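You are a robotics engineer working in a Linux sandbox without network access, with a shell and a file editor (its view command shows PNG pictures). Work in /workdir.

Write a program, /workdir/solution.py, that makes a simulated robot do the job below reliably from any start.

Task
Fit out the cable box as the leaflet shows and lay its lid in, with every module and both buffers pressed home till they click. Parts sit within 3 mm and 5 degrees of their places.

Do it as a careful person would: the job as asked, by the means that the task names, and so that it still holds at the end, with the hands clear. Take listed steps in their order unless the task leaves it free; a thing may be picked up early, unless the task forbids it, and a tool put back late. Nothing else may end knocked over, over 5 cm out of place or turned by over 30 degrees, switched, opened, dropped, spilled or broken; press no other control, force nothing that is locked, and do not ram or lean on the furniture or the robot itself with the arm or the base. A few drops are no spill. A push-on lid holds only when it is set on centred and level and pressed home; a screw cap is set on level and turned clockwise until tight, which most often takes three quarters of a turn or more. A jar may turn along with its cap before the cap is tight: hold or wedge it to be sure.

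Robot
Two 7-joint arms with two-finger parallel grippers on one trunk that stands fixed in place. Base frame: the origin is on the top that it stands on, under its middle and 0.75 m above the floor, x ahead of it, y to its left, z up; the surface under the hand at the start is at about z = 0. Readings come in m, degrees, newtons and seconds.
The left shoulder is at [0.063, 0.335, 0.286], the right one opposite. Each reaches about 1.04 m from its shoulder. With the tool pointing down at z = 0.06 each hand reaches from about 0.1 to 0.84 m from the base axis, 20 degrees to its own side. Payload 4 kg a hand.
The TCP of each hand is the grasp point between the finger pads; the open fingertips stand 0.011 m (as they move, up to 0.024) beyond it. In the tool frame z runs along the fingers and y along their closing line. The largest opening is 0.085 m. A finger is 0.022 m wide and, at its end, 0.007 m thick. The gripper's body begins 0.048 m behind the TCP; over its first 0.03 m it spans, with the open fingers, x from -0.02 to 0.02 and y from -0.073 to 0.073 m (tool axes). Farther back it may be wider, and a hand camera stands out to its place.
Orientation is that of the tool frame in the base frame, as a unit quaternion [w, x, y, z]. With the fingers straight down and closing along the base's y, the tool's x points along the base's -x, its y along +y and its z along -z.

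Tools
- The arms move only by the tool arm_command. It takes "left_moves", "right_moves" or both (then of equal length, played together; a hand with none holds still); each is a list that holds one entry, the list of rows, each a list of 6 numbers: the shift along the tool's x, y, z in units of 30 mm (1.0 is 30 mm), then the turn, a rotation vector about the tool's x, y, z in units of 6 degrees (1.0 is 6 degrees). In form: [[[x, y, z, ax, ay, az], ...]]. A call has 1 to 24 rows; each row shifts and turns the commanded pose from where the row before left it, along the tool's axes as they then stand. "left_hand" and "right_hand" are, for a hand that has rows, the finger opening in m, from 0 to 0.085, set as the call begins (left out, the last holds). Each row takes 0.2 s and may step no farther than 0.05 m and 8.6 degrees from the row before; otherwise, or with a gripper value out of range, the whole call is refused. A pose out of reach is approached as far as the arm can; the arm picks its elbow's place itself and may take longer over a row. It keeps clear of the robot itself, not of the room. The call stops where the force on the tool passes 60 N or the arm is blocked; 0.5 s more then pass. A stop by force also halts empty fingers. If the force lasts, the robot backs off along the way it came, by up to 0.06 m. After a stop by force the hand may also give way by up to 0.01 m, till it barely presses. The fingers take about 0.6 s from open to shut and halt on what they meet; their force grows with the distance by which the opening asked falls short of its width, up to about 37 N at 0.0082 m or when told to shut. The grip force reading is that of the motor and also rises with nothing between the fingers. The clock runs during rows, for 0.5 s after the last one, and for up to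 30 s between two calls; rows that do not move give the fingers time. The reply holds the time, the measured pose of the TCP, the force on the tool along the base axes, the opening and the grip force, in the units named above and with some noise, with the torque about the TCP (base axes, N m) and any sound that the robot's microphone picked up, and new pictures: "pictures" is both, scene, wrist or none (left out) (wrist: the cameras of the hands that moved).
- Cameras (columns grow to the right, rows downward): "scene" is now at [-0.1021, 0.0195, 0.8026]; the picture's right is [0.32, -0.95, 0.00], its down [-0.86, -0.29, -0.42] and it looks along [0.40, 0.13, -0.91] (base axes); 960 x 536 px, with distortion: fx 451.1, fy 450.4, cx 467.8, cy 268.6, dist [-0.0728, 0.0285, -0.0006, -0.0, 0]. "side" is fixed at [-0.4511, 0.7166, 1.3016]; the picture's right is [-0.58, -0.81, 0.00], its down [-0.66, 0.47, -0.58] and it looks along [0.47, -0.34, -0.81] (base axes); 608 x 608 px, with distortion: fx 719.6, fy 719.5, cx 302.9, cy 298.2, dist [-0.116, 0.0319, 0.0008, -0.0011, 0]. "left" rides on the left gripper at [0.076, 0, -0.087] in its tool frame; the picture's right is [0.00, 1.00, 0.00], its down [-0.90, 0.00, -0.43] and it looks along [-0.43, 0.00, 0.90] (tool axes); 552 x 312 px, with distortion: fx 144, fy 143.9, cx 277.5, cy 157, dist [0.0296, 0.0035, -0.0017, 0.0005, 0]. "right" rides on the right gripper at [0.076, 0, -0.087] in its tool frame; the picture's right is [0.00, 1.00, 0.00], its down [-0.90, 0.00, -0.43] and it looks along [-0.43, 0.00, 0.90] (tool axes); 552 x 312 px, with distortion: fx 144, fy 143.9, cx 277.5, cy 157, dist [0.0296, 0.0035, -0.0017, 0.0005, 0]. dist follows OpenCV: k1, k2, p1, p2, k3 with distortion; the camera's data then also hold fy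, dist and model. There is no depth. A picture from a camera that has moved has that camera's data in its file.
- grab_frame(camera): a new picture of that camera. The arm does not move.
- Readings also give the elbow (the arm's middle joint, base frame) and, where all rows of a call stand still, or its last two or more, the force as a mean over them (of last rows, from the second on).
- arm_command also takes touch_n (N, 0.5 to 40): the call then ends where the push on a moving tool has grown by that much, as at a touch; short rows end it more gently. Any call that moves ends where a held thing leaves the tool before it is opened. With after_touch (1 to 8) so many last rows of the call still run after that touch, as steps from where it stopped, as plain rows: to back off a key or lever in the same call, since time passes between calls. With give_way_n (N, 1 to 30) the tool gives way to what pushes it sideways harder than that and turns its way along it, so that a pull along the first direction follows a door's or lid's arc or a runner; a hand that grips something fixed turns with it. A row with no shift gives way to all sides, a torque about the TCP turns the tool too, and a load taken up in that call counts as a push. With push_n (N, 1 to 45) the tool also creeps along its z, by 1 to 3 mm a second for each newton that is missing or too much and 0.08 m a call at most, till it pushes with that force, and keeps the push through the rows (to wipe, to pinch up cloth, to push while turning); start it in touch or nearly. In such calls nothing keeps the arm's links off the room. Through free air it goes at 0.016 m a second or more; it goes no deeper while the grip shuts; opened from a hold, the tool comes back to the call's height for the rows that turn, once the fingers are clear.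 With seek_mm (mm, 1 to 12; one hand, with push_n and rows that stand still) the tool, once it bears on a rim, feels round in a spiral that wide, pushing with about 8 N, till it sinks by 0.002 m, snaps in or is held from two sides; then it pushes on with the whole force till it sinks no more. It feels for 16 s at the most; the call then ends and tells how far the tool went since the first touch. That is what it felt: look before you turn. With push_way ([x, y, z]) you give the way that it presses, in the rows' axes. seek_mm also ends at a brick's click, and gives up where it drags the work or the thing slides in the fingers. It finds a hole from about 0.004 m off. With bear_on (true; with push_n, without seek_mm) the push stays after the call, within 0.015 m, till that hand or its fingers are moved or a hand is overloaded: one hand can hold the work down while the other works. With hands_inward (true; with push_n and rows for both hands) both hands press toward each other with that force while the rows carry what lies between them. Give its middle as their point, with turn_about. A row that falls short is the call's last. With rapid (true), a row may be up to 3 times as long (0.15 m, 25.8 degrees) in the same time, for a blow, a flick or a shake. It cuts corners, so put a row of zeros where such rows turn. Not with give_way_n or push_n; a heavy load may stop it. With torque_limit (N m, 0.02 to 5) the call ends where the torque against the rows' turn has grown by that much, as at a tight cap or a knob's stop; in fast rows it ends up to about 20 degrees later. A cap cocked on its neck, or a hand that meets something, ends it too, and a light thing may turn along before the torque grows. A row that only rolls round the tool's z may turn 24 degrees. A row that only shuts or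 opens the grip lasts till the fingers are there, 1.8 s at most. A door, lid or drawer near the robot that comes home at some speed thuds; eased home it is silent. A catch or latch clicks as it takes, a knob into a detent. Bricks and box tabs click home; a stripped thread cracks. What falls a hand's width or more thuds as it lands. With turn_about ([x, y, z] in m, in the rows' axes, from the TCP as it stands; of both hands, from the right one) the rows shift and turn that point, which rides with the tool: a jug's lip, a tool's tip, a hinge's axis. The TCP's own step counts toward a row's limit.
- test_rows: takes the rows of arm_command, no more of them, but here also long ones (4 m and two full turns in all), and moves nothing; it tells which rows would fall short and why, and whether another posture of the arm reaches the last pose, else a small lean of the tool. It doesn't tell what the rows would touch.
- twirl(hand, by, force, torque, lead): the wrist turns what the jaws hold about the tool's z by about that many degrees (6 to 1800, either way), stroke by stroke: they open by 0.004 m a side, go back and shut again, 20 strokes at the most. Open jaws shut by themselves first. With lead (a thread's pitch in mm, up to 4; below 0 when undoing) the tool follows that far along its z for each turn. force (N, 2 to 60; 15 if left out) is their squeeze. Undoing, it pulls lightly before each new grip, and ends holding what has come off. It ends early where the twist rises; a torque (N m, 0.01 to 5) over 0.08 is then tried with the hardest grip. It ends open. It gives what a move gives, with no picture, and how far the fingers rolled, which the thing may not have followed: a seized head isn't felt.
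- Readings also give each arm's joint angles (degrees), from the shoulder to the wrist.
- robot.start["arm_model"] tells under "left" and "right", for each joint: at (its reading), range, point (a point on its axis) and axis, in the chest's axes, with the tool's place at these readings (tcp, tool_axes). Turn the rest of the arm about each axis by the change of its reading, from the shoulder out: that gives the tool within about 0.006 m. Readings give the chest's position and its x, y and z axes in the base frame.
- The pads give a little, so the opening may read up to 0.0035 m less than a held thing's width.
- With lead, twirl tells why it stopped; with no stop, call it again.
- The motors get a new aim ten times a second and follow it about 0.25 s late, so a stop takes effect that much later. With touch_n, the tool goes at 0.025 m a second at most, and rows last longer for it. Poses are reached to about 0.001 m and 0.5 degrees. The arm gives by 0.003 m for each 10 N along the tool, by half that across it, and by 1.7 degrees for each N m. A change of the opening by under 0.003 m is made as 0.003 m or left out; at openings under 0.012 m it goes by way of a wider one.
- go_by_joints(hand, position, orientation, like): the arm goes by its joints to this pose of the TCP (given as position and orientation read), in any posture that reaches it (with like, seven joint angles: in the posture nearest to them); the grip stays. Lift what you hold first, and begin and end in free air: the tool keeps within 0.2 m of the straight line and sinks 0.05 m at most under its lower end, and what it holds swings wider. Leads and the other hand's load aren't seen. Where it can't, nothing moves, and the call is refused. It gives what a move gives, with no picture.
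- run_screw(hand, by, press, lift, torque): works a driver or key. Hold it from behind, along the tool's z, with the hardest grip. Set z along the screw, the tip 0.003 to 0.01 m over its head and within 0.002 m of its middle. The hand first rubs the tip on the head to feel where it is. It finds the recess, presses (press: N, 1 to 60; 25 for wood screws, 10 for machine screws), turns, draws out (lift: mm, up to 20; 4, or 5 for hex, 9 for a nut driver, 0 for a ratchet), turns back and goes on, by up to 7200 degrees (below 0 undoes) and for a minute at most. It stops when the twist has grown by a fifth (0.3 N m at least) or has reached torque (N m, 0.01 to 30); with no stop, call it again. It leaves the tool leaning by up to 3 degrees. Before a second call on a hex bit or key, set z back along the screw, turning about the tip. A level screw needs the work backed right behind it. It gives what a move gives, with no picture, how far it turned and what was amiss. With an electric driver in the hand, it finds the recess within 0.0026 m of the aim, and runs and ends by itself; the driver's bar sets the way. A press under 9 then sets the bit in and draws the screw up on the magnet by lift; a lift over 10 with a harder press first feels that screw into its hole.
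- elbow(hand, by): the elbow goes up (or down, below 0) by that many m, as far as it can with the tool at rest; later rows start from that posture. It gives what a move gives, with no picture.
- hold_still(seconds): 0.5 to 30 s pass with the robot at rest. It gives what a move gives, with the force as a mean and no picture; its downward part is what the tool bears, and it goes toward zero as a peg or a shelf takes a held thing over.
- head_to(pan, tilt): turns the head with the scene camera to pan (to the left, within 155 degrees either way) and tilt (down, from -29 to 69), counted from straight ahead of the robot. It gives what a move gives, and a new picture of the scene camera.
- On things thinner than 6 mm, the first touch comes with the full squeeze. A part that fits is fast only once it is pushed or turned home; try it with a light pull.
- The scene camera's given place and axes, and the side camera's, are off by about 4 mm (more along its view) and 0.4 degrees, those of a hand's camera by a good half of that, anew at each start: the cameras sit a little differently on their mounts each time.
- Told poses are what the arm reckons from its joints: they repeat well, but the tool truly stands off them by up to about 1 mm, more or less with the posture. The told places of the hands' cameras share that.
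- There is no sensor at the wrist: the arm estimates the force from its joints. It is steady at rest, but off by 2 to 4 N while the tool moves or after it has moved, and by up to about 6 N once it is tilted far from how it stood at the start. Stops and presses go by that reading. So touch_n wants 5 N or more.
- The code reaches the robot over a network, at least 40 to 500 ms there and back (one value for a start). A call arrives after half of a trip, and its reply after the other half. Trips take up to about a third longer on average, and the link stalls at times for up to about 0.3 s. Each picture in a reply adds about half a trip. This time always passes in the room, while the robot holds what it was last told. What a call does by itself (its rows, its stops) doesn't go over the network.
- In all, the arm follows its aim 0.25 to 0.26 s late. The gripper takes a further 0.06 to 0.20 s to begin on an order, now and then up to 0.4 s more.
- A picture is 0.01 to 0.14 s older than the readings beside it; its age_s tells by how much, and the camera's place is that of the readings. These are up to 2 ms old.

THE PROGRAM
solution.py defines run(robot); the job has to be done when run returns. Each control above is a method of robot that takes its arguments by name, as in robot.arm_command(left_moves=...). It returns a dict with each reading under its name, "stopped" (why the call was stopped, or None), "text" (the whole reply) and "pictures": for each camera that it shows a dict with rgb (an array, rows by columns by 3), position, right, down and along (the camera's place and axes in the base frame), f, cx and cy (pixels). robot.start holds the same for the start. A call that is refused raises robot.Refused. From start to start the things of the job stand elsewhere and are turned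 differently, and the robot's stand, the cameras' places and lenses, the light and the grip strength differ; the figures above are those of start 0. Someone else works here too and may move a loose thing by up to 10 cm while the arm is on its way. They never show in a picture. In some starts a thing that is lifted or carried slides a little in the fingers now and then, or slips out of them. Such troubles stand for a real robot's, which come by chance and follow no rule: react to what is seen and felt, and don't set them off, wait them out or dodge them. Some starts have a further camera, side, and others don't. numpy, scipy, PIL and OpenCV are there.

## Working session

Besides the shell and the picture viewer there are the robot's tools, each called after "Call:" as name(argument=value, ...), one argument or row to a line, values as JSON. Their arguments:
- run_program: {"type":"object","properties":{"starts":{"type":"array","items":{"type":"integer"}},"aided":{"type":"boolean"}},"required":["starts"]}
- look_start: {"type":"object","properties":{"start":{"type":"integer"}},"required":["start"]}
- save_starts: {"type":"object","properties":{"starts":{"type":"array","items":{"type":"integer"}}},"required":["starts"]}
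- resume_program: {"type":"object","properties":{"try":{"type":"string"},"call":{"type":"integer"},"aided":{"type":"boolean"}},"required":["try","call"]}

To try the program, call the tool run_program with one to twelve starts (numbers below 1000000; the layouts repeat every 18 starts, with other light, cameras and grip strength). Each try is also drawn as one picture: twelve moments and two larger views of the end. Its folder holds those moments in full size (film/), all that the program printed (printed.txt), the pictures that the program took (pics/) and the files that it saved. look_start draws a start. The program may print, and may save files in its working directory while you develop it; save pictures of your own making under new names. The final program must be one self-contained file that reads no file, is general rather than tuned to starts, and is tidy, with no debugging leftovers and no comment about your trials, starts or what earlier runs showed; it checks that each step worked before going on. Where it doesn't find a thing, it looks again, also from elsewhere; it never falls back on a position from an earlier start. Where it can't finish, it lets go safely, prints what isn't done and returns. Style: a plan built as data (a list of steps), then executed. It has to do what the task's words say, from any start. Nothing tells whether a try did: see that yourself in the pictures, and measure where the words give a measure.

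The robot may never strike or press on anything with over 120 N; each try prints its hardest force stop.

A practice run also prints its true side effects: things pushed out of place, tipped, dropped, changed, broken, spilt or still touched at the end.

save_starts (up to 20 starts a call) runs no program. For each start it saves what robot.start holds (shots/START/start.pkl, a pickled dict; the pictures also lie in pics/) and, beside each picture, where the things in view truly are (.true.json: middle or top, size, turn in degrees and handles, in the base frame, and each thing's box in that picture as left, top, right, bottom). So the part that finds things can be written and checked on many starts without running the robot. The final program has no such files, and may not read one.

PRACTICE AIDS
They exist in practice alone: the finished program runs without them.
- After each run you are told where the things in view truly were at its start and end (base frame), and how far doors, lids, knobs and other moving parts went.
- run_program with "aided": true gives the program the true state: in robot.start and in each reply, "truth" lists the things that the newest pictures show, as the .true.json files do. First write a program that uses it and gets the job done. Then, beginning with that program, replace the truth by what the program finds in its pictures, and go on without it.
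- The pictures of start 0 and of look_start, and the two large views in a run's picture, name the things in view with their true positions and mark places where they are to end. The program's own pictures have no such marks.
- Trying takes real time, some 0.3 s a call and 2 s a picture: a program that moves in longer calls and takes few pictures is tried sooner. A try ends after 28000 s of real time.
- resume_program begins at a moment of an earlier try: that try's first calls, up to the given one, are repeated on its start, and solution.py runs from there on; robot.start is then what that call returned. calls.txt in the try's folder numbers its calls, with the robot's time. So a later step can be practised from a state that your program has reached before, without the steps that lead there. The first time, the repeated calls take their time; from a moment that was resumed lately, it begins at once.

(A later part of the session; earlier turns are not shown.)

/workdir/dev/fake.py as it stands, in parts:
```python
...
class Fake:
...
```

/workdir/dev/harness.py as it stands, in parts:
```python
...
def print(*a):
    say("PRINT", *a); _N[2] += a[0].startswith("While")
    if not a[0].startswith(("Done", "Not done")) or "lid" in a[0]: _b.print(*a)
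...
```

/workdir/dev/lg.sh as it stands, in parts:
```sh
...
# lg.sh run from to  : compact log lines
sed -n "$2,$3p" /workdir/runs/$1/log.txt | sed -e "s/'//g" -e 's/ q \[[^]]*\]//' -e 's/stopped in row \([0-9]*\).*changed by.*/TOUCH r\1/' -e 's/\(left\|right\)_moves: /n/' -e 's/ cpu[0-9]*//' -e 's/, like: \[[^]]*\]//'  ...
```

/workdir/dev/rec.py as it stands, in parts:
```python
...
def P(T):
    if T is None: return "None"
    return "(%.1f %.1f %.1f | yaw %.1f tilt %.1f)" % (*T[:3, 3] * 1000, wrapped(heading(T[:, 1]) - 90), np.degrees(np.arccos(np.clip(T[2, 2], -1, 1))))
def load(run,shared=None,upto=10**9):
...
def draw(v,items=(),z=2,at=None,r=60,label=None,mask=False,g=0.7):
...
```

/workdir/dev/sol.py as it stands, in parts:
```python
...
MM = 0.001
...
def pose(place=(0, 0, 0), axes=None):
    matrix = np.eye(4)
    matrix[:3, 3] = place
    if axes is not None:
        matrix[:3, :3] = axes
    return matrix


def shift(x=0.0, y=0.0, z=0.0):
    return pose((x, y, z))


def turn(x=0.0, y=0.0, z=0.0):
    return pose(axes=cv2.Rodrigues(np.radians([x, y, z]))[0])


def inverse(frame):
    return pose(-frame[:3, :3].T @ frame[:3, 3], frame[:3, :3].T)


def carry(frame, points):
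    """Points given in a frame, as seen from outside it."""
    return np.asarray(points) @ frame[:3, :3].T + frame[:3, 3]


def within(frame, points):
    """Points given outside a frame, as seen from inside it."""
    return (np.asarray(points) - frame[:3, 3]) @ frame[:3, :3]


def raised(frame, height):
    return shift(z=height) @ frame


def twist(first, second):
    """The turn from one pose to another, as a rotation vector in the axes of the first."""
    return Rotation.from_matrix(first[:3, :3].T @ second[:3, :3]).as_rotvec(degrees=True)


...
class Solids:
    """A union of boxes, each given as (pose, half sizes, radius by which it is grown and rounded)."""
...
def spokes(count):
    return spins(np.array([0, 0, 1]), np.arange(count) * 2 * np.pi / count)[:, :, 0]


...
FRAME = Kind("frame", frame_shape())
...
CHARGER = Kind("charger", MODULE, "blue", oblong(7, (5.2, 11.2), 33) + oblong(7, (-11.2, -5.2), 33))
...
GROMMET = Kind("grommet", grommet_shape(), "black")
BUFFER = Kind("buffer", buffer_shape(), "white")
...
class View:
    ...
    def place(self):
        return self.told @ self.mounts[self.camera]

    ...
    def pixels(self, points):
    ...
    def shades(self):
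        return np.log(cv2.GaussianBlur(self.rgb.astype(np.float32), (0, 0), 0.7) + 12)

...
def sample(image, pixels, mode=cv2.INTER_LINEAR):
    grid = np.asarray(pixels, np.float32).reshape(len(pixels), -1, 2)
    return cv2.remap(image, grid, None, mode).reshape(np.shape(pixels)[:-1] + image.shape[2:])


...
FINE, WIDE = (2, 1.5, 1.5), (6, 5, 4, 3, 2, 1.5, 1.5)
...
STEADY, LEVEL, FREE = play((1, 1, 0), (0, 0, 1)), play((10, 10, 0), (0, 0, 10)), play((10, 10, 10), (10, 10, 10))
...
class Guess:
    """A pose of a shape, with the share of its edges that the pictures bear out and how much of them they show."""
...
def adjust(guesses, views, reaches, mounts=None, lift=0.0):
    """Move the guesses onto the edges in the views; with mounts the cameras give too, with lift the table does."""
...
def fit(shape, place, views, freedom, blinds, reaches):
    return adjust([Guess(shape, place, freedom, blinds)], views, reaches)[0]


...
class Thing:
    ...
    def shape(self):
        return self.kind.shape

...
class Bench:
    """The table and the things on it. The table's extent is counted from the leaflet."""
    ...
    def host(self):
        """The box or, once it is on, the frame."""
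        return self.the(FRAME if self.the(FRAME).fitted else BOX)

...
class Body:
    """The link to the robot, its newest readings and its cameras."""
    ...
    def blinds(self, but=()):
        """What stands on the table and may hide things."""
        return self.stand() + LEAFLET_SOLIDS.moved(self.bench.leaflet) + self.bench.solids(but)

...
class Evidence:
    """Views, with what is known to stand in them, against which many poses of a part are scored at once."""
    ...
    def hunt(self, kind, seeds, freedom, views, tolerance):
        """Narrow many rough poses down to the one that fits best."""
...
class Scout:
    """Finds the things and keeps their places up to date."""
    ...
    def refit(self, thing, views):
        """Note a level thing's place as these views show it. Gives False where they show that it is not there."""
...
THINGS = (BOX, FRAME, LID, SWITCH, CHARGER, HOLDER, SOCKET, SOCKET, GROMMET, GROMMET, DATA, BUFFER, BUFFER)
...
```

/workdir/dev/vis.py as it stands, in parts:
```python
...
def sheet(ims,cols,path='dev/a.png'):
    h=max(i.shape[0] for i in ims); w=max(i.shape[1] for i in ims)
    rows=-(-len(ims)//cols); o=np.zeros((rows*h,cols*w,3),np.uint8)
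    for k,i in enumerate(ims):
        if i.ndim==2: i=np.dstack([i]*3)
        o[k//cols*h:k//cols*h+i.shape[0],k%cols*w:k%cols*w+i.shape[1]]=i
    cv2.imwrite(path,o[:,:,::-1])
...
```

Call:
run_program(
  starts=[19,21,22,25,26,28,20,30],
)

```text
start 19: the program ran to its end; ended at 1367 s after 640 calls; force stops 0; side effects: none; picture: runs/022_start19/film.png
truly, at the start (base frame, m): 
truly, at the end (base frame, m): cable box middle [0.233, -0.226, 0.025], turned -95.0 degrees; cord grommet middle [0.247, -0.069, 0.039], turned 85.0 degrees; flap frame middle [0.233, -0.226, 0.05], turned -95.0 degrees; flap lid middle [0.242, -0.228, 0.066], turned 85.0 degrees
Done: slide a grommet into the left notch.
Done: slide a grommet into the right notch.
Done: lay the lid into the frame.

start 21: the program ran to its end; ended at 1138 s after 516 calls; force stops 0; side effects: none; picture: runs/022_start21/film.png
truly, at the start (base frame, m): cable box middle [0.203, -0.135, 0.02], turned -46.0 degrees; cord grommet middle [0.065, -0.226, 0.006], turned -147.0 degrees; cord grommet middle [0.01, -0.113, 0.006], turned -96.0 degrees; flap frame middle [0.223, 0.108, 0.002], turned -54.0 degrees; flap lid middle [0.437, -0.167, 0.0], turned -50.0 degrees; switch module middle [0.409, -0.421, 0.007], turned 176.0 degrees; socket module middle [0.338, -0.322, 0.007], turned -164.0 degrees; socket module middle [0.217, -0.474, 0.007], turned 23.0 degrees; charger module middle [0.135, -0.264, 0.007], turned -134.0 degrees; data module middle [0.189, -0.352, 0.007], turned -54.0 degrees; lid buffer middle [-0.027, 0.129, -0.003], turned 168.0 degrees; lid buffer middle [-0.058, 0.201, -0.003], turned -157.0 degrees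; cable box leaflet middle [0.479, 0.105, 0.123], turned -50.0 degrees; buffer holder middle [0.068, 0.097, -0.003], turned -50.0 degrees
truly, at the end (base frame, m): cable box middle [0.22, -0.144, 0.02], turned -46.0 degrees; cord grommet middle [0.331, -0.257, 0.034], turned -46.0 degrees; cord grommet middle [0.109, -0.03, 0.034], turned 134.0 degrees; flap frame middle [0.22, -0.144, 0.045], turned -46.0 degrees; flap lid middle [0.227, -0.137, 0.061], turned -45.0 degrees; switch module middle [0.152, -0.057, 0.017], turned -46.0 degrees; socket module middle [0.19, -0.097, 0.016], turned 134.0 degrees; socket module middle [0.229, -0.136, 0.016], turned 134.0 degrees; charger module middle [0.267, -0.175, 0.016], turned 134.0 degrees; data module middle [0.305, -0.215, 0.017], turned -46.0 degrees; lid buffer middle [0.104, -0.076, 0.043], turned 14.0 degrees; lid buffer middle [0.286, -0.261, 0.043], turned 74.0 degrees
Done: slide a grommet into the left notch.
Done: slide a grommet into the right notch.
Done: lay the lid into the frame.

start 22: the program ran to its end; ended at 1376 s after 599 calls; force stops 0; side effects: none; picture: runs/022_start22/film.png
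truly, at the start (base frame, m): cable box middle [0.214, -0.392, 0.02], turned -134.0 degrees; cord grommet middle [-0.123, 0.013, 0.006], turned 178.0 degrees; cord grommet middle [-0.249, -0.048, 0.006], turned 90.0 degrees; flap frame middle [0.222, 0.044, 0.002], turned -49.0 degrees; flap lid middle [0.488, -0.227, 0.0], turned -50.0 degrees; switch module middle [0.421, -0.387, 0.008], turned 90.0 degrees; socket module middle [0.571, -0.589, 0.008], turned -47.0 degrees; socket module middle [0.432, -0.526, 0.008], turned -153.0 degrees; charger module middle [0.138, -0.192, 0.008], turned 28.0 degrees; data module middle [0.498, -0.464, 0.008], turned -40.0 degrees; lid buffer middle [0.066, -0.049, -0.002], turned 153.0 degrees; cable box leaflet middle [0.493, 0.044, 0.124], turned -49.0 degrees; buffer holder middle [0.101, 0.021, -0.003], turned -50.0 degrees
truly, at the end (base frame, m): cable box middle [0.215, -0.393, 0.02], turned -134.0 degrees; cord grommet middle [0.104, -0.506, 0.034], turned -134.0 degrees; flap frame middle [0.215, -0.393, 0.045], turned -134.0 degrees; flap lid middle [0.222, -0.4, 0.061], turned -134.0 degrees; switch module middle [0.3, -0.323, 0.016], turned -134.0 degrees; socket module middle [0.223, -0.401, 0.017], turned -135.0 degrees; socket module middle [0.262, -0.362, 0.016], turned -134.0 degrees; charger module middle [0.185, -0.441, 0.017], turned 45.0 degrees; lid buffer middle [0.281, -0.276, 0.043], turned -140.0 degrees
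Done: slide a grommet into the left notch.
Done: slide a grommet into the right notch.
Done: lay the lid into the frame.

start 25: the program ran to its end; ended at 1196 s after 543 calls; force stops 0; side effects: none; picture: runs/022_start25/film.png
truly, at the start (base frame, m): cable box middle [0.239, -0.14, 0.027], turned -47.0 degrees; cord grommet middle [0.147, 0.342, 0.013], turned -137.0 degrees; cord grommet middle [-0.013, 0.15, 0.013], turned -166.0 degrees; flap frame middle [0.204, 0.136, 0.009], turned -45.0 degrees; flap lid middle [0.472, -0.154, 0.007], turned -53.0 degrees; switch module middle [0.444, -0.443, 0.015], turned -37.0 degrees; socket module middle [0.31, -0.354, 0.015], turned -148.0 degrees; socket module middle [0.415, -0.344, 0.015], turned -173.0 degrees; charger module middle [0.329, -0.504, 0.015], turned -20.0 degrees; data module middle [0.166, -0.277, 0.015], turned 81.0 degrees; lid buffer middle [0.088, 0.018, 0.004], turned -10.0 degrees; lid buffer middle [0.139, -0.194, 0.004], turned 70.0 degrees; cable box leaflet middle [0.506, 0.106, 0.131], turned -47.0 degrees; buffer holder middle [0.096, 0.082, 0.004], turned -47.0 degrees
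truly, at the end (base frame, m): cable box middle [0.238, -0.14, 0.027], turned -47.0 degrees; cord grommet middle [0.346, -0.256, 0.041], turned -47.0 degrees; flap frame middle [0.239, -0.14, 0.052], turned -47.0 degrees; flap lid middle [0.245, -0.133, 0.068], turned -47.0 degrees; lid buffer middle [0.125, -0.068, 0.05], turned 40.0 degrees; lid buffer middle [0.301, -0.259, 0.05], turned 171.0 degrees
Done: slide a grommet into the left notch.
Done: slide a grommet into the right notch.
While trying to click a buffer into the left hole: the fingers did not come down on the table.
Done: lay the lid into the frame.

start 26: the program ran to its end; ended at 1884 s after 806 calls; force stops 0; side effects: none; picture: runs/022_start26/film.png
truly, at the start (base frame, m): 
truly, at the end (base frame, m): cable box middle [0.293, -0.137, 0.025], turned -94.0 degrees; cord grommet middle [0.304, 0.021, 0.039], turned -94.0 degrees; cord grommet middle [0.282, -0.295, 0.043], turned -94.0 degrees; flap frame middle [0.293, -0.137, 0.052], turned -94.0 degrees; flap lid middle [0.303, -0.138, 0.068], turned -94.0 degrees; socket module middle [0.309, -0.083, 0.021], turned -94.0 degrees; socket module middle [0.305, -0.137, 0.021], turned 87.0 degrees; charger module middle [0.302, -0.192, 0.021], turned -94.0 degrees; data module middle [0.298, -0.247, 0.021], turned -93.0 degrees; lid buffer middle [0.267, -0.005, 0.048], turned -110.0 degrees; lid buffer middle [0.249, -0.264, 0.052], turned 102.0 degrees
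While trying to click the charger into bay 4: the charger slipped out of the fingers.
Done: slide a grommet into the left notch.
While trying to slide a grommet into the right notch: the grommet slipped out of the fingers.
Done: slide a grommet into the right notch.
While trying to set the frame on the box: the frame slipped out of the fingers.
While trying to lay the lid into the frame: the lid slipped out of the fingers.
Done: lay the lid into the frame.

start 28: the program ran to its end; ended at 1424 s after 641 calls; force stops 0; side effects: none; picture: runs/022_start28/film.png
truly, at the start (base frame, m): 
truly, at the end (base frame, m): cable box middle [0.27, -0.199, 0.019], turned -40.0 degrees; cord grommet middle [0.149, -0.097, 0.033], turned -40.0 degrees; cord grommet middle [0.391, -0.301, 0.033], turned -40.0 degrees; flap frame middle [0.27, -0.2, 0.044], turned -40.0 degrees; flap lid middle [0.276, -0.193, 0.06], turned -40.0 degrees; switch module middle [0.193, -0.119, 0.015], turned -40.0 degrees; socket module middle [0.235, -0.154, 0.015], turned -40.0 degrees; socket module middle [0.277, -0.19, 0.015], turned -40.0 degrees; charger module middle [0.32, -0.225, 0.015], turned -40.0 degrees; data module middle [0.362, -0.261, 0.015], turned -40.0 degrees; lid buffer middle [0.148, -0.143, 0.042], turned 28.0 degrees; lid buffer middle [0.347, -0.31, 0.042], turned 73.0 degrees
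While trying to click the switch into bay 1: the switch slipped out of the fingers.
While trying to click the charger into bay 4: the charger slipped out of the fingers.
Done: slide a grommet into the left notch.
Done: slide a grommet into the right notch.
While trying to click a buffer into the left hole: the buffer slipped out of the fingers.
While trying to click a buffer into the right hole: the buffer slipped out of the fingers.
Done: lay the lid into the frame.

start 20: the program ran to its end; ended at 1274 s after 517 calls; force stops 1, the hardest at 60 N; side effects: none; picture: runs/022_start20/film.png
truly, at the start (base frame, m): cable box middle [0.322, -0.23, 0.029], turned -40.0 degrees; cord grommet middle [0.157, -0.33, 0.015], turned -23.0 degrees; cord grommet middle [0.246, -0.357, 0.015], turned 135.0 degrees; flap frame middle [0.289, 0.04, 0.011], turned -42.0 degrees; flap lid middle [0.589, -0.169, 0.009], turned -37.0 degrees; switch module middle [0.497, -0.516, 0.016], turned -103.0 degrees; socket module middle [0.67, -0.397, 0.016], turned 11.0 degrees; socket module middle [0.515, -0.368, 0.016], turned 87.0 degrees; charger module middle [0.584, -0.438, 0.016], turned -152.0 degrees; data module middle [0.347, -0.471, 0.016], turned -63.0 degrees; lid buffer middle [0.145, -0.254, 0.006], turned 79.0 degrees; lid buffer middle [-0.027, -0.106, 0.006], turned 83.0 degrees; cable box leaflet middle [0.552, 0.087, 0.132], turned -40.0 degrees; buffer holder middle [0.147, 0.013, 0.006], turned -40.0 degrees
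truly, at the end (base frame, m): cable box middle [0.322, -0.23, 0.029], turned -40.0 degrees; cord grommet middle [0.2, -0.129, 0.043], turned -40.0 degrees; cord grommet middle [0.444, -0.331, 0.043], turned 141.0 degrees; flap frame middle [0.322, -0.229, 0.054], turned -40.0 degrees; flap lid middle [0.329, -0.222, 0.07], turned -40.0 degrees; lid buffer middle [0.2, -0.174, 0.052], turned 101.0 degrees; lid buffer middle [0.4, -0.339, 0.052], turned 89.0 degrees
Done: slide a grommet into the left notch.
Done: slide a grommet into the right notch.
Done: lay the lid into the frame.

start 30: the program ran to its end; ended at 1093 s after 517 calls; force stops 1, the hardest at 66 N; side effects: none; picture: runs/022_start30/film.png
truly, at the start (base frame, m): cable box middle [0.3, -0.291, 0.022], turned 38.0 degrees; cord grommet middle [-0.158, 0.151, 0.008], turned 80.0 degrees; cord grommet middle [0.252, -0.101, 0.008], turned 4.0 degrees; flap frame middle [0.222, 0.09, 0.004], turned -37.0 degrees; flap lid middle [0.581, -0.171, 0.002], turned -44.0 degrees; switch module middle [0.528, -0.606, 0.01], turned 118.0 degrees; socket module middle [0.492, -0.309, 0.01], turned -143.0 degrees; socket module middle [0.427, -0.412, 0.01], turned 102.0 degrees; charger module middle [0.404, -0.53, 0.01], turned -82.0 degrees; data module middle [0.606, -0.401, 0.01], turned -26.0 degrees; lid buffer middle [-0.036, -0.07, -0.001], turned -122.0 degrees; lid buffer middle [0.079, -0.245, -0.001], turned 91.0 degrees; cable box leaflet middle [0.516, 0.119, 0.126], turned -39.0 degrees; buffer holder middle [0.114, 0.032, -0.001], turned -39.0 degrees
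truly, at the end (base frame, m): cable box middle [0.301, -0.291, 0.022], turned 38.0 degrees; cord grommet middle [0.426, -0.194, 0.036], turned -142.0 degrees; cord grommet middle [0.175, -0.388, 0.036], turned -142.0 degrees; flap frame middle [0.301, -0.291, 0.047], turned 38.0 degrees; flap lid middle [0.295, -0.282, 0.063], turned 38.0 degrees; lid buffer middle [0.425, -0.239, 0.045], turned 142.0 degrees; lid buffer middle [0.219, -0.398, 0.045], turned 89.0 degrees
Done: slide a grommet into the left notch.
Done: slide a grommet into the right notch.
Done: lay the lid into the frame.
```

```bash
cd /workdir
for r in 26 28; do echo == $r; grep -n -B3 "slipped" runs/022_start$r/log.txt | grep -v "^--" | sed -e "s/'//g" -e 's/ q \[[^]]*\]//' -e 's/, like: \[[^]]*\]//' -e 's/ cpu[0-9]*//' -e 's/| yaw //g' -e 's/F \[[^]]*\]//' | cut -c1-190; done
```

```text
== 26
302-   c193 t486 arm {left_moves: 1} (364.7 -335.5 43.0 -255.1 tilt 15.0)  w44.8   
303-   c194 t488 arm {left_moves: 6} (365.1 -336.0 103.2 -255.1 tilt 14.8)  w44.4   
304-   c195 t489 go_ {hand: left} (365.2 -336.0 103.5 -255.1 tilt 14.9)  w0.0  stopped (left hand): the held thing left the tool; the commanded pose is now the measured one 
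305:PRINT While trying to click the charger into bay 4: the charger slipped out of the fingers.
548-   c353 t821 arm {left_moves: 2} (154.9 11.4 41.5 -225.0 tilt 0.4)  w12.0   
549-   c354 t823 arm {left_moves: 5} (154.2 10.9 102.0 -225.9 tilt 0.3)  w12.0   
550-   c355 t825 go_ {hand: left} (188.0 -79.6 112.8 -215.3 tilt 0.1)  w0.0  stopped (left hand): the held thing left the tool; the commanded pose is now the measured one 
551:PRINT While trying to slide a grommet into the right notch: the grommet slipped out of the fingers.
668-   c429 t1022 arm {left_moves: 1, left_hand: 0.0} (492.6 93.9 24.9 -263.8 tilt 0.4)  w17.6   
669-   c430 t1023 arm {left_moves: 1} (492.4 94.0 29.3 -263.8 tilt 0.5)  w17.6   
670-   c431 t1024 arm {left_moves: 6} (493.6 94.4 81.5 -263.8 tilt 0.3)  w0.0  stopped in row 6 (left hand): the held thing left the tool; the commanded pose is now the measured one 
671:PRINT While trying to set the frame on the box: the frame slipped out of the fingers.
973-   c638 t1511 arm {right_moves: 2} (472.1 -332.8 32.8 -269.7 tilt 0.2)  w6.8   
974-   c639 t1513 arm {right_moves: 6} (473.9 -333.1 96.5 -269.7 tilt 0.1)  w6.8   
975-   c640 t1515 go_ {hand: right} (473.3 -328.4 98.5 -267.0 tilt 0.4)  w0.0  stopped (right hand): the held thing left the tool; the commanded pose is now the measured one 
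976:PRINT While trying to lay the lid into the frame: the lid slipped out of the fingers.
== 28
126-   c80 t261 arm {right_moves: 1} (304.2 -438.5 37.3 -225.5 tilt 14.9)  w44.7   
127-   c81 t263 arm {right_moves: 6} (304.0 -438.6 98.2 -225.0 tilt 14.9)  w44.7   
128-   c82 t264 go_ {hand: right} (310.8 -420.8 99.6 -220.5 tilt 14.9)  w0.0  stopped (right hand): the held thing left the tool; the commanded pose is now the measured one 
129:PRINT While trying to click the switch into bay 1: the switch slipped out of the fingers.
325-   c204 t485 arm {right_moves: 1, right_hand: 0.0} (258.8 -494.8 31.7 -222.1 tilt 15.3)  w44.7   
326-   c205 t486 arm {right_moves: 1} (258.5 -494.8 37.5 -222.1 tilt 15.3)  w44.7   
327-   c206 t488 arm {right_moves: 6} (257.5 -494.2 98.3 -222.7 tilt 15.2)  w4.4  stopped in row 6 (right hand): the held thing left the tool; the commanded pose is now the measured one 
328:PRINT While trying to click the charger into bay 4: the charger slipped out of the fingers.
670-   c go_by_joints {hand: left} REFUSED the robot refused go_by_joints: it found no way there; nothing moved
671-   c416 t922 go_ {hand: left} (-78.9 69.0 165.1 4.1 tilt 12.0)  w12.5   
672-   c417 t927 go_ {hand: left} (-175.9 75.3 108.8 68.0 tilt 9.9)  w0.0 [heard: thud] stopped (left hand): the held thing left the tool; the commanded pose is now the measured one 
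673:PRINT While trying to click a buffer into the left hole: the buffer slipped out of the fingers.
835-   c530 t1194 go_ {hand: left} (27.3 124.4 226.5 84.2 tilt 0.2)  w12.5   
836-   c531 t1196 go_ {hand: left} (-96.7 193.2 226.5 44.4 tilt 0.3)  w12.5   
837-   c532 t1199 go_ {hand: left} (-227.4 83.7 89.0 44.8 tilt 14.7)  w0.0  stopped (left hand): the held thing left the tool; the commanded pose is now the measured one 
838:PRINT While trying to click a buffer into the right hole: the buffer slipped out of the fingers.
```

```bash
cd /workdir && awk '/^STEP slide a grommet into the right/{f=1} /^STEP click a buffer/{f=0} f' runs/022_start26/log.txt | grep -E "^( note| move| hold| entered| misfit|PRINT|   view)" | awk '/^   view/{printf " v%s", $2; next} {printf "\n%s", $0}' | sed 's/| yaw //g' | cut -c1-170; echo; python dev/ins.py 022 "swit|sock|char|data|buff|grom" 20 | tr '\n' ' ' | sed 's/ 022/\n022/g; s/   */; /g; s/ OK//g'
```

```text
 v74 v75
 note grommet (202.8 416.2 -3.9 -83.4 tilt 0.0) sup 0.79 shown 132 score 0.63 ok
 move grommet right via (145.1 16.7 -3.9 45.0 tilt 0.0) take 0.8 (203.4 411.4 29.0 -263.4 tilt 15.0) op58 give 0.3 (148.5 20.0 29.0 -135.0 tilt 15.0) op58 1.6s v76
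 note grommet (203.4 416.3 -3.9 -83.4 tilt 0.0) sup 0.75 shown 41 score 0.00 ok v77 v78
 note grommet (154.5 10.7 -3.9 44.4 tilt 0.0) sup 0.87 shown 114 score 0.69 ok
 move grommet left SEAT take 0.3 (154.5 10.7 35.2 -225.6 tilt 0.0) op32 give 0.4 (296.3 -291.5 63.2 -178.8 tilt 0.0) op24 0.5s v79
 note grommet (154.6 11.0 -3.9 44.9 tilt 0.0) sup 0.90 shown 31 score 0.00 ok
PRINT While trying to slide a grommet into the right notch: the grommet slipped out of the fingers. v80 v81
 note box (293.6 -133.2 -3.9 -88.7 tilt 0.0) sup 0.91 shown 537 score 0.00 ok
 note grommet (186.9 -83.1 73.7 -132.0 tilt 0.1) sup 0.11 shown 112 score 0.03 REJECTED v82 v83 v84 v85 v86 v87 v88 v89
 note grommet (177.2 -97.4 26.1 -175.0 tilt 0.0) sup 0.67 shown 136 score 0.53 ok v90 v91
 note grommet (177.6 -97.0 -3.9 -174.3 tilt 0.0) sup 0.68 shown 100 score 0.53 ok
 move grommet left SEAT take 0.3 (177.6 -97.0 35.2 -264.3 tilt 0.0) op24 give 0.5 (297.3 -291.7 63.2 1.3 tilt 0.0) op24 0.6s v92
 note grommet (178.0 -97.1 -3.9 -174.1 tilt 0.0) sup 0.86 shown 31 score 0.00 ok v93
 note grommet (297.3 -291.9 120.3 -88.5 tilt 0.2) sup 0.64 shown 40 score 0.00 ok
 hold [ 0.  -0.7  0. ] [-0.   0.  -0.1]
 note box (292.2 -134.0 -3.9 -88.5 tilt 0.0) sup 0.79 shown 235 score 0.00 ok v94
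 note grommet (296.5 -292.8 60.7 -88.6 tilt 0.3) sup 0.63 shown 40 score 0.00 ok
 hold [ 0.  -0.7  0. ] [-0.  -0.  -0.1]
 note box (292.3 -134.3 -3.9 -88.6 tilt 0.0) sup 0.85 shown 432 score 0.00 ok
 entered True [-0.1 -0.   4.5] v95
 note box (291.9 -134.0 -3.9 -88.6 tilt 0.0) sup 0.81 shown 235 score 0.00 ok v96 v97
 note box (292.0 -133.8 -3.9 -88.4 tilt 0.0) sup 0.80 shown 526 score 0.00 ok
 note grommet (296.6 -292.2 24.1 -87.9 tilt 0.0) sup 0.58 shown 109 score 0.44 ok
 misfit grommet aside 0.1 high -0.0 askew 0.5
PRINT Done: slide a grommet into the right notch. v98 v99
 note frame (431.9 88.9 -3.9 -83.9 tilt 0.0) sup 0.89 shown 1276 score 0.70 ok
 move frame left SEAT take 0.9 (492.7 95.4 24.1 -263.9 tilt 0.0) op30 give 0.1 (353.2 -132.1 67.1 -268.4 tilt 0.0) op38 0.2s v100
 note frame (431.6 87.8 -3.9 -84.0 tilt 0.0) sup 0.80 shown 319 score 0.00 ok
PRINT While trying to set the frame on the box: the frame slipped out of the fingers. v101 v102
 note box (292.5 -134.3 -3.9 -88.5 tilt 0.0) sup 0.87 shown 231 score 0.00 ok
 note frame (430.6 87.3 43.3 -83.1 tilt 1.2) sup 0.28 shown 912 score 0.26 REJECTED v103 v104 v105 v106 v107 v108
 note frame (433.8 87.6 -3.9 -83.1 tilt 0.0) sup 0.91 shown 2745 score 0.70 ok v109 v110
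 note frame (434.2 87.8 -3.9 -83.1 tilt 0.0) sup 0.81 shown 1103 score 0.66 ok
 move frame right SEAT take 1.1 (495.0 95.2 24.1 -83.1 tilt 0.0) op24 give 0.3 (353.7 -132.7 67.1 -88.5 tilt 0.0) op38 0.2s v111
 note frame (434.2 87.6 -3.9 -83.1 tilt 0.0) sup 0.86 shown 310 score 0.00 ok v112 v113 v114
 note frame (292.9 -134.5 120.8 -88.5 tilt 1.7) sup 0.78 shown 857 score 0.00 ok
 hold [-0.2  0.7 -0.3] [ 1.6  0.2 -0. ]
 note box (293.6 -133.5 -3.9 -88.7 tilt 0.0) sup 0.86 shown 413 score 0.00 ok v115 v116 v117
 note frame (294.0 -132.8 59.9 -88.6 tilt 0.2) sup 0.81 shown 876 score 0.00 ok
 hold [-0.1  0.6 -0.2] [1.6 0.2 0. ]
 note box (293.6 -133.6 -3.9 -88.7 tilt 0.0) sup 0.86 shown 403 score 0.00 ok
 entered True [-0.2  0.3  1. ] v118
 note box (293.4 -133.6 -3.9 -88.8 tilt 0.0) sup 0.91 shown 111 score 0.00 ok v119 v120
 note box (293.5 -133.4 -3.9 -88.7 tilt 0.0) sup 0.69 shown 236 score 0.00 ok
 note frame (293.4 -134.0 39.1 -89.1 tilt 0.0) sup 0.74 shown 832 score 0.57 ok
 misfit frame aside 0.6 high -0.0 askew 0.4
PRINT Done: set the frame on the box.

022_start19; swit t30 3.2 0.7* 0.6 P25:0.6; sock t15 5.0 1.2* 1.4 P25:1.3; sock t30 0.8* 0.8 P25:1.1; char t15 3.8 0.5* 0.5 P25:0.4; data t0 13.0 4.9 4.6 P25:-0.2*; grom t0 0.1 0.1; grom t30 1.1 1.1; buff t30 5.6 5.6 1.2 1.1 1.1 P25:1.1 P40:0.0*; buff t30 6.3 6.2 3.7 4.2 S1.0 1.1 1.2 P25:1.2 P40:-0.6*
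022_start20; swit t15 12.3 12.2 P25:6.1 P40:0.4*; sock t0 14.7 12.0 11.9 P25:0.4*; sock t0 12.8 12.3 P25:0.8*; char t0 11.7 11.8 P25:5.7 P40:0.6*; data t0 14.4 14.4 S10.8 11.8 11.8 P25:6.2 P40:0.6*; grom t30 -0.4 -0.4; grom t30 -0.5 -0.5; buff t30 7.4 7.4 2.7 2.7 P25:1.2*; buff t30 7.2 7.2 5.6 5.7 S2.6 2.6 2.6 P25:1.0*
022_start21; swit t1 9.9 9.7 P25:0.6*; sock t1 14.7 13.9 14.8 14.8 S6.4 6.3 6.3 P25:4.2 P40:0.2*; sock t14 10.8 10.8 P25:0.9*; char t16 10.4 10.4 P25:0.8*; data t31 12.4 10.6 8.5 7.8 P25:2.7*; grom t30 -0.4 -1.6 -1.7; grom t15 12.8 11.4 11.2 S3.1 3.1 3.2; buff t30 5.3 5.3 3.3 3.1 P25:0.3 P40:-1.5*; buff t30 9.1 9.0 8.9 8.9 S2.9* 2.9 2.9 P25:2.7
022_start22; swit t15 11.0 10.5 P25:0.5*; sock t15 9.9 9.6 P25:2.6 P40:0.4*; sock t30 8.4 5.8 5.8 P25:1.1*; char t30 11.4 11.0 P25:5.5 P40:1.0*; data t30 6.1 5.6 P25:1.3*; grom t0 -0.5 -0.5; grom t15 21.6 20.3 12.7 -0.3 -0.2; buff t30 7.2 7.2 2.7 2.7 P25:2.5 P40:0.5*; buff t30 7.6 7.5 7.4 7.4 S2.6 2.6 2.7 P25:2.4 P40:1.0*
022_start25; swit t0 10.9 10.9 P25:4.1 P40:0.7*; sock t0 13.8 13.4 S5.6 5.6 5.6 P25:3.7 P40:0.2*; sock t0 10.8 10.3 P25:3.0 P40:-0.2*; char t0 10.3 10.3 P25:3.5 P40:0.2*; data t15 11.3 11.4 P25:5.6 P40:0.9*; grom t0 0.2 0.2; grom t30 23.6 -0.2 -0.1; buff t30 6.4 6.4 4.1 1.7 1.7 P25:1.8 P40:0.2*; buff t30 6.6 6.6 3.6 2.0 2.0 P25:0.3*
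022_start26; swit t15 7.3 6.9 P25:2.1*; sock t0 9.8 9.7 P25:1.0*; sock t0 13.3 13.5 S4.0 4.0 4.0 P25:-0.3*; char t0 5.7 5.5 P25:0.3*; data t15 13.3 9.5 5.7 5.3 P25:-0.1*; grom t0 0.2 0.2; grom t0 30.4 30.4 S4.5 4.5 4.5; buff t30 6.1 6.1 P25:2.5 P40:0.8*; buff t30 10.5 10.6 10.8 10.7 S5.4 5.4 5.4 P25:4.0 P40:3.7*
022_start28; swit t15 11.1 5.7 5.8 P25:0.5*; sock t15 9.4 9.2 P25:4.3*; sock t15 5.4 5.2 P25:0.0*; char t15 5.2 5.1 P25:0.5*; data t0 16.1 14.0 10.8 9.4 9.3 P25:2.4*; grom t30 -0.6 -0.6; grom t30 0.2 0.2; buff t30 6.7 6.7 2.3 2.2 P25:0.5*; buff t30 7.9 7.9 3.1 3.1 P25:1.6*
022_start30; swit t30 13.3 4.4 4.5 P25:1.0*; sock t15 6.0 6.0 P25:-0.6*; sock t15 5.6 4.9 P25:-0.9*; char t0 5.1 4.9 P25:-3.6*; data t0 9.2 6.0 5.9 P25:-3.6*; grom t30 0.1 0.1; grom t0 -0.3 -0.3; buff t30 5.2 5.2 0.6 0.7 P25:-2.4*; buff t30 7.2 7.2 3.1 3.1 P25:0.8 P40:0.4 
```

```bash
cd /workdir/dev && cat > t_g.py <<'E'
from rec import *
V=load('022_start26',upto=98); ims=[]
for n in (74,75,77,78,90,91,96,97):
    v=V[n]; ps=[p for k,p,f in V[min(n+2,97) if n<96 else n].meta['things'] if k=='grommet' and not f]; p=ps[0] if n not in (74,75) else [p for k,p,f in v.meta['things'] if k=='grommet' and not f][0]
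    if n in (77,78): p=[p for k,p,f in V[79].meta['things'] if k=='grommet' and not f][0]
    if n in (90,91): p=[p for k,p,f in V[92].meta['things'] if k=='grommet' and not f][0]
    ims.append(draw(v,[],4,carry(p,GROMMET.shape.middle),35,g=.45))
vis.sheet(ims,4,'a.png')
E
python t_g.py
```

```text
(no output)
```

View /workdir/dev/a.png

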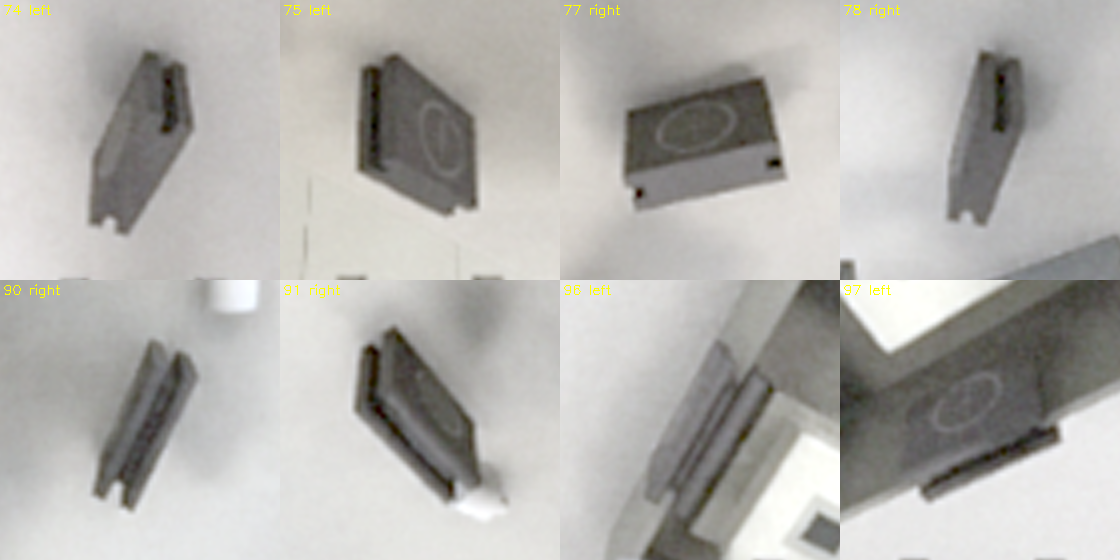

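```bash
cd /workdir/dev && cat > ctx.py <<'E'
from rec import *
import fake
cv2.setNumThreads(1)
def scene(run,V,n):
    m=V[n].meta; b=Bench(THINGS); b.height=m['height']; b.leaflet=m['leaflet']; b.mounts=V[n].mounts
    for t,(k,p,f) in zip(b.things,m['things']):
        t.fitted=f
        if p is not None: t.place,t.found=p,True
    return Body(fake.Fake(int(run.split('start')[1])%18),b)
E
cat > t_g.py <<'E'
from ctx import *
run='022_start26'; V=load(run,upto=98)
p=[p for k,p,f in V[79].meta['things'] if k=='grommet' and not f][0]
for n,p in ((77,p),(75,[p for k,p,f in V[76].meta['things'] if k=='grommet' and not f][0])):
    v=V[n]; p=fit(GROMMET.shape,p,[v],LEVEL,Solids(),FINE).place; x=5.8*np.sign(within(p,v.eye)[0]); g=v.shades().mean(2)
    R=[(float(sample(g,v.pixels(carry(p,np.array([[x,r*s[0],z+r*s[1]] for s in spokes(36)])*MM))).mean()),r,z) for r in np.arange(7,12,.25) for z in np.arange(12,19,.25)]
    print(n,max(R),np.median([r[0] for r in R]))
body=scene(run,V,96); b=body.bench; t=[t for t in b.things if t.kind is GROMMET and not t.fitted][0]
ev=Evidence(b,V[96:98],body.blinds([t])); F=shift(z=.03)@turn(y=180)
for name,pl in (('seat',t.place),('+4',raised(t.place,.004)),('flip+4',raised(t.place,.004)@F),('flip',t.place@F)):
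    for fr in (LEVEL,FREE):
        g=ev.hunt(GROMMET,[pl]*24,fr,ev.views,3*MM); print(name,P(g.place),'%.2f %.2f'%(g.support,g.score))
E
OMP_NUM_THREADS=1 python t_g.py
```

```text
77 (3.333319902420044, np.float64(9.25), np.float64(16.5)) 3.2442405223846436
75 (3.717756986618042, np.float64(9.25), np.float64(16.0)) 3.650608539581299
seat (296.7 -292.2 24.1 | yaw -88.0 tilt 0.0) 0.58 0.44
seat (295.9 -291.9 25.3 | yaw -88.8 tilt 0.9) 0.61 0.48
+4 (296.4 -289.5 28.1 | yaw -88.1 tilt 0.0) 0.53 0.41
+4 (296.1 -291.9 25.2 | yaw -88.8 tilt 0.8) 0.61 0.48
flip+4 (296.4 -291.0 58.1 | yaw -95.5 tilt 180.0) 0.54 0.42
flip+4 (296.6 -291.9 55.6 | yaw -89.1 tilt 179.6) 0.63 0.49
flip (296.3 -292.5 54.1 | yaw -87.7 tilt 180.0) 0.59 0.45
flip (296.5 -291.9 55.5 | yaw -89.2 tilt 179.4) 0.64 0.49
```

```bash
cd /workdir/dev && cat > t_g.py <<'E'
from ctx import *
for run,n,kind in (('022_start26',96,GROMMET),('018_start29',54,CHARGER),('018_start24',102,BUFFER),('022_start26',119,FRAME)):
    V=load(run,upto=n+2)
    body=scene(run,V,n); b=body.bench; t=min([t for t in b.things if t.kind is kind and not t.fitted],key=lambda t:-t.place[2,3]); sc=Scout(body); vs=V[n:n+2]
    sc.refit(b.host,vs)
    for reg in (0,1):
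        if reg:
            for v in vs:
                v.mounts=dict(v.mounts); m0=v.mounts[v.camera]
                g=adjust([Guess(b.host.shape,b.host.place,0*LEVEL,body.blinds([b.host]))],[v],(3,)+FINE,v.mounts)[0]
                d=inverse(m0)@v.mounts[v.camera]; print('   reg',(d[:3,3]*1e3).round(1),twist(pose(),d).round(2),'%.2f %.0f'%(g.support,g.shown))
        ev=Evidence(b,vs,body.blinds([t]))
        for fr in (LEVEL,FREE):
            g=ev.hunt(kind,[t.place]*24,fr,ev.views,3*MM); print(run,reg,P(g.place),'%.2f %.2f'%(g.support,g.score))
E
OMP_NUM_THREADS=1 python t_g.py
```

```text
022_start26 0 (296.6 -292.2 24.1 | yaw -87.9 tilt 0.0) 0.58 0.44
022_start26 0 (296.1 -291.9 25.2 | yaw -88.9 tilt 0.9) 0.61 0.47
   reg [0.2 0.1 0.7] [-0.02 -0.03 -0.16] 0.93 368
   reg [0.4 0.6 1. ] [-0.16  0.01 -0.09] 0.91 162
022_start26 1 (296.9 -291.5 24.1 | yaw -89.4 tilt 0.0) 0.46 0.39
022_start26 1 (296.0 -291.8 26.8 | yaw -88.3 tilt 1.0) 0.63 0.49
018_start29 0 (298.1 -165.4 -0.8 | yaw 123.5 tilt 0.0) 0.44 0.38
018_start29 0 (297.9 -166.3 1.9 | yaw 123.8 tilt 2.2) 0.76 0.54
   reg [ 0.4 -0.6  0.6] [-0.01  0.09 -0.17] 0.92 370
   reg [-0.1 -1.4  1.2] [-0.31  0.07 -0.24] 0.72 452
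018_start29 1 (297.5 -167.6 -0.8 | yaw 125.5 tilt 0.0) 0.70 0.48
018_start29 1 (297.5 -166.6 0.6 | yaw 124.2 tilt 2.4) 0.80 0.56
018_start24 0 (129.0 -103.3 34.2 | yaw 39.0 tilt 0.0) 0.77 0.47
018_start24 0 (130.7 -108.8 34.9 | yaw 42.9 tilt 17.7) 0.66 0.50
   reg [-0.5  0.3  0.8] [0.35 0.2  0.11] 0.80 541
   reg [0.2 0.7 0.2] [0.29 0.14 0.1 ] 0.82 337
018_start24 1 (129.3 -102.9 34.2 | yaw 40.9 tilt 0.0) 0.79 0.48
018_start24 1 (131.1 -108.0 34.8 | yaw 43.0 tilt 17.0) 0.65 0.49
022_start26 0 (293.4 -134.0 39.1 | yaw -89.1 tilt 0.0) 0.74 0.57
022_start26 0 (294.0 -134.5 41.4 | yaw -88.8 tilt 0.8) 0.83 0.60
   reg [-0.2 -0.   0.5] [ 0.04 -0.02  0.04] 0.93 139
   reg [-3.5 -1.1  3.6] [ 0.23  0.22 -0.42] 0.42 99
022_start26 1 (293.1 -133.2 39.1 | yaw -89.2 tilt 0.0) 0.68 0.53
022_start26 1 (293.9 -133.6 41.0 | yaw -88.8 tilt 1.1) 0.76 0.56
```

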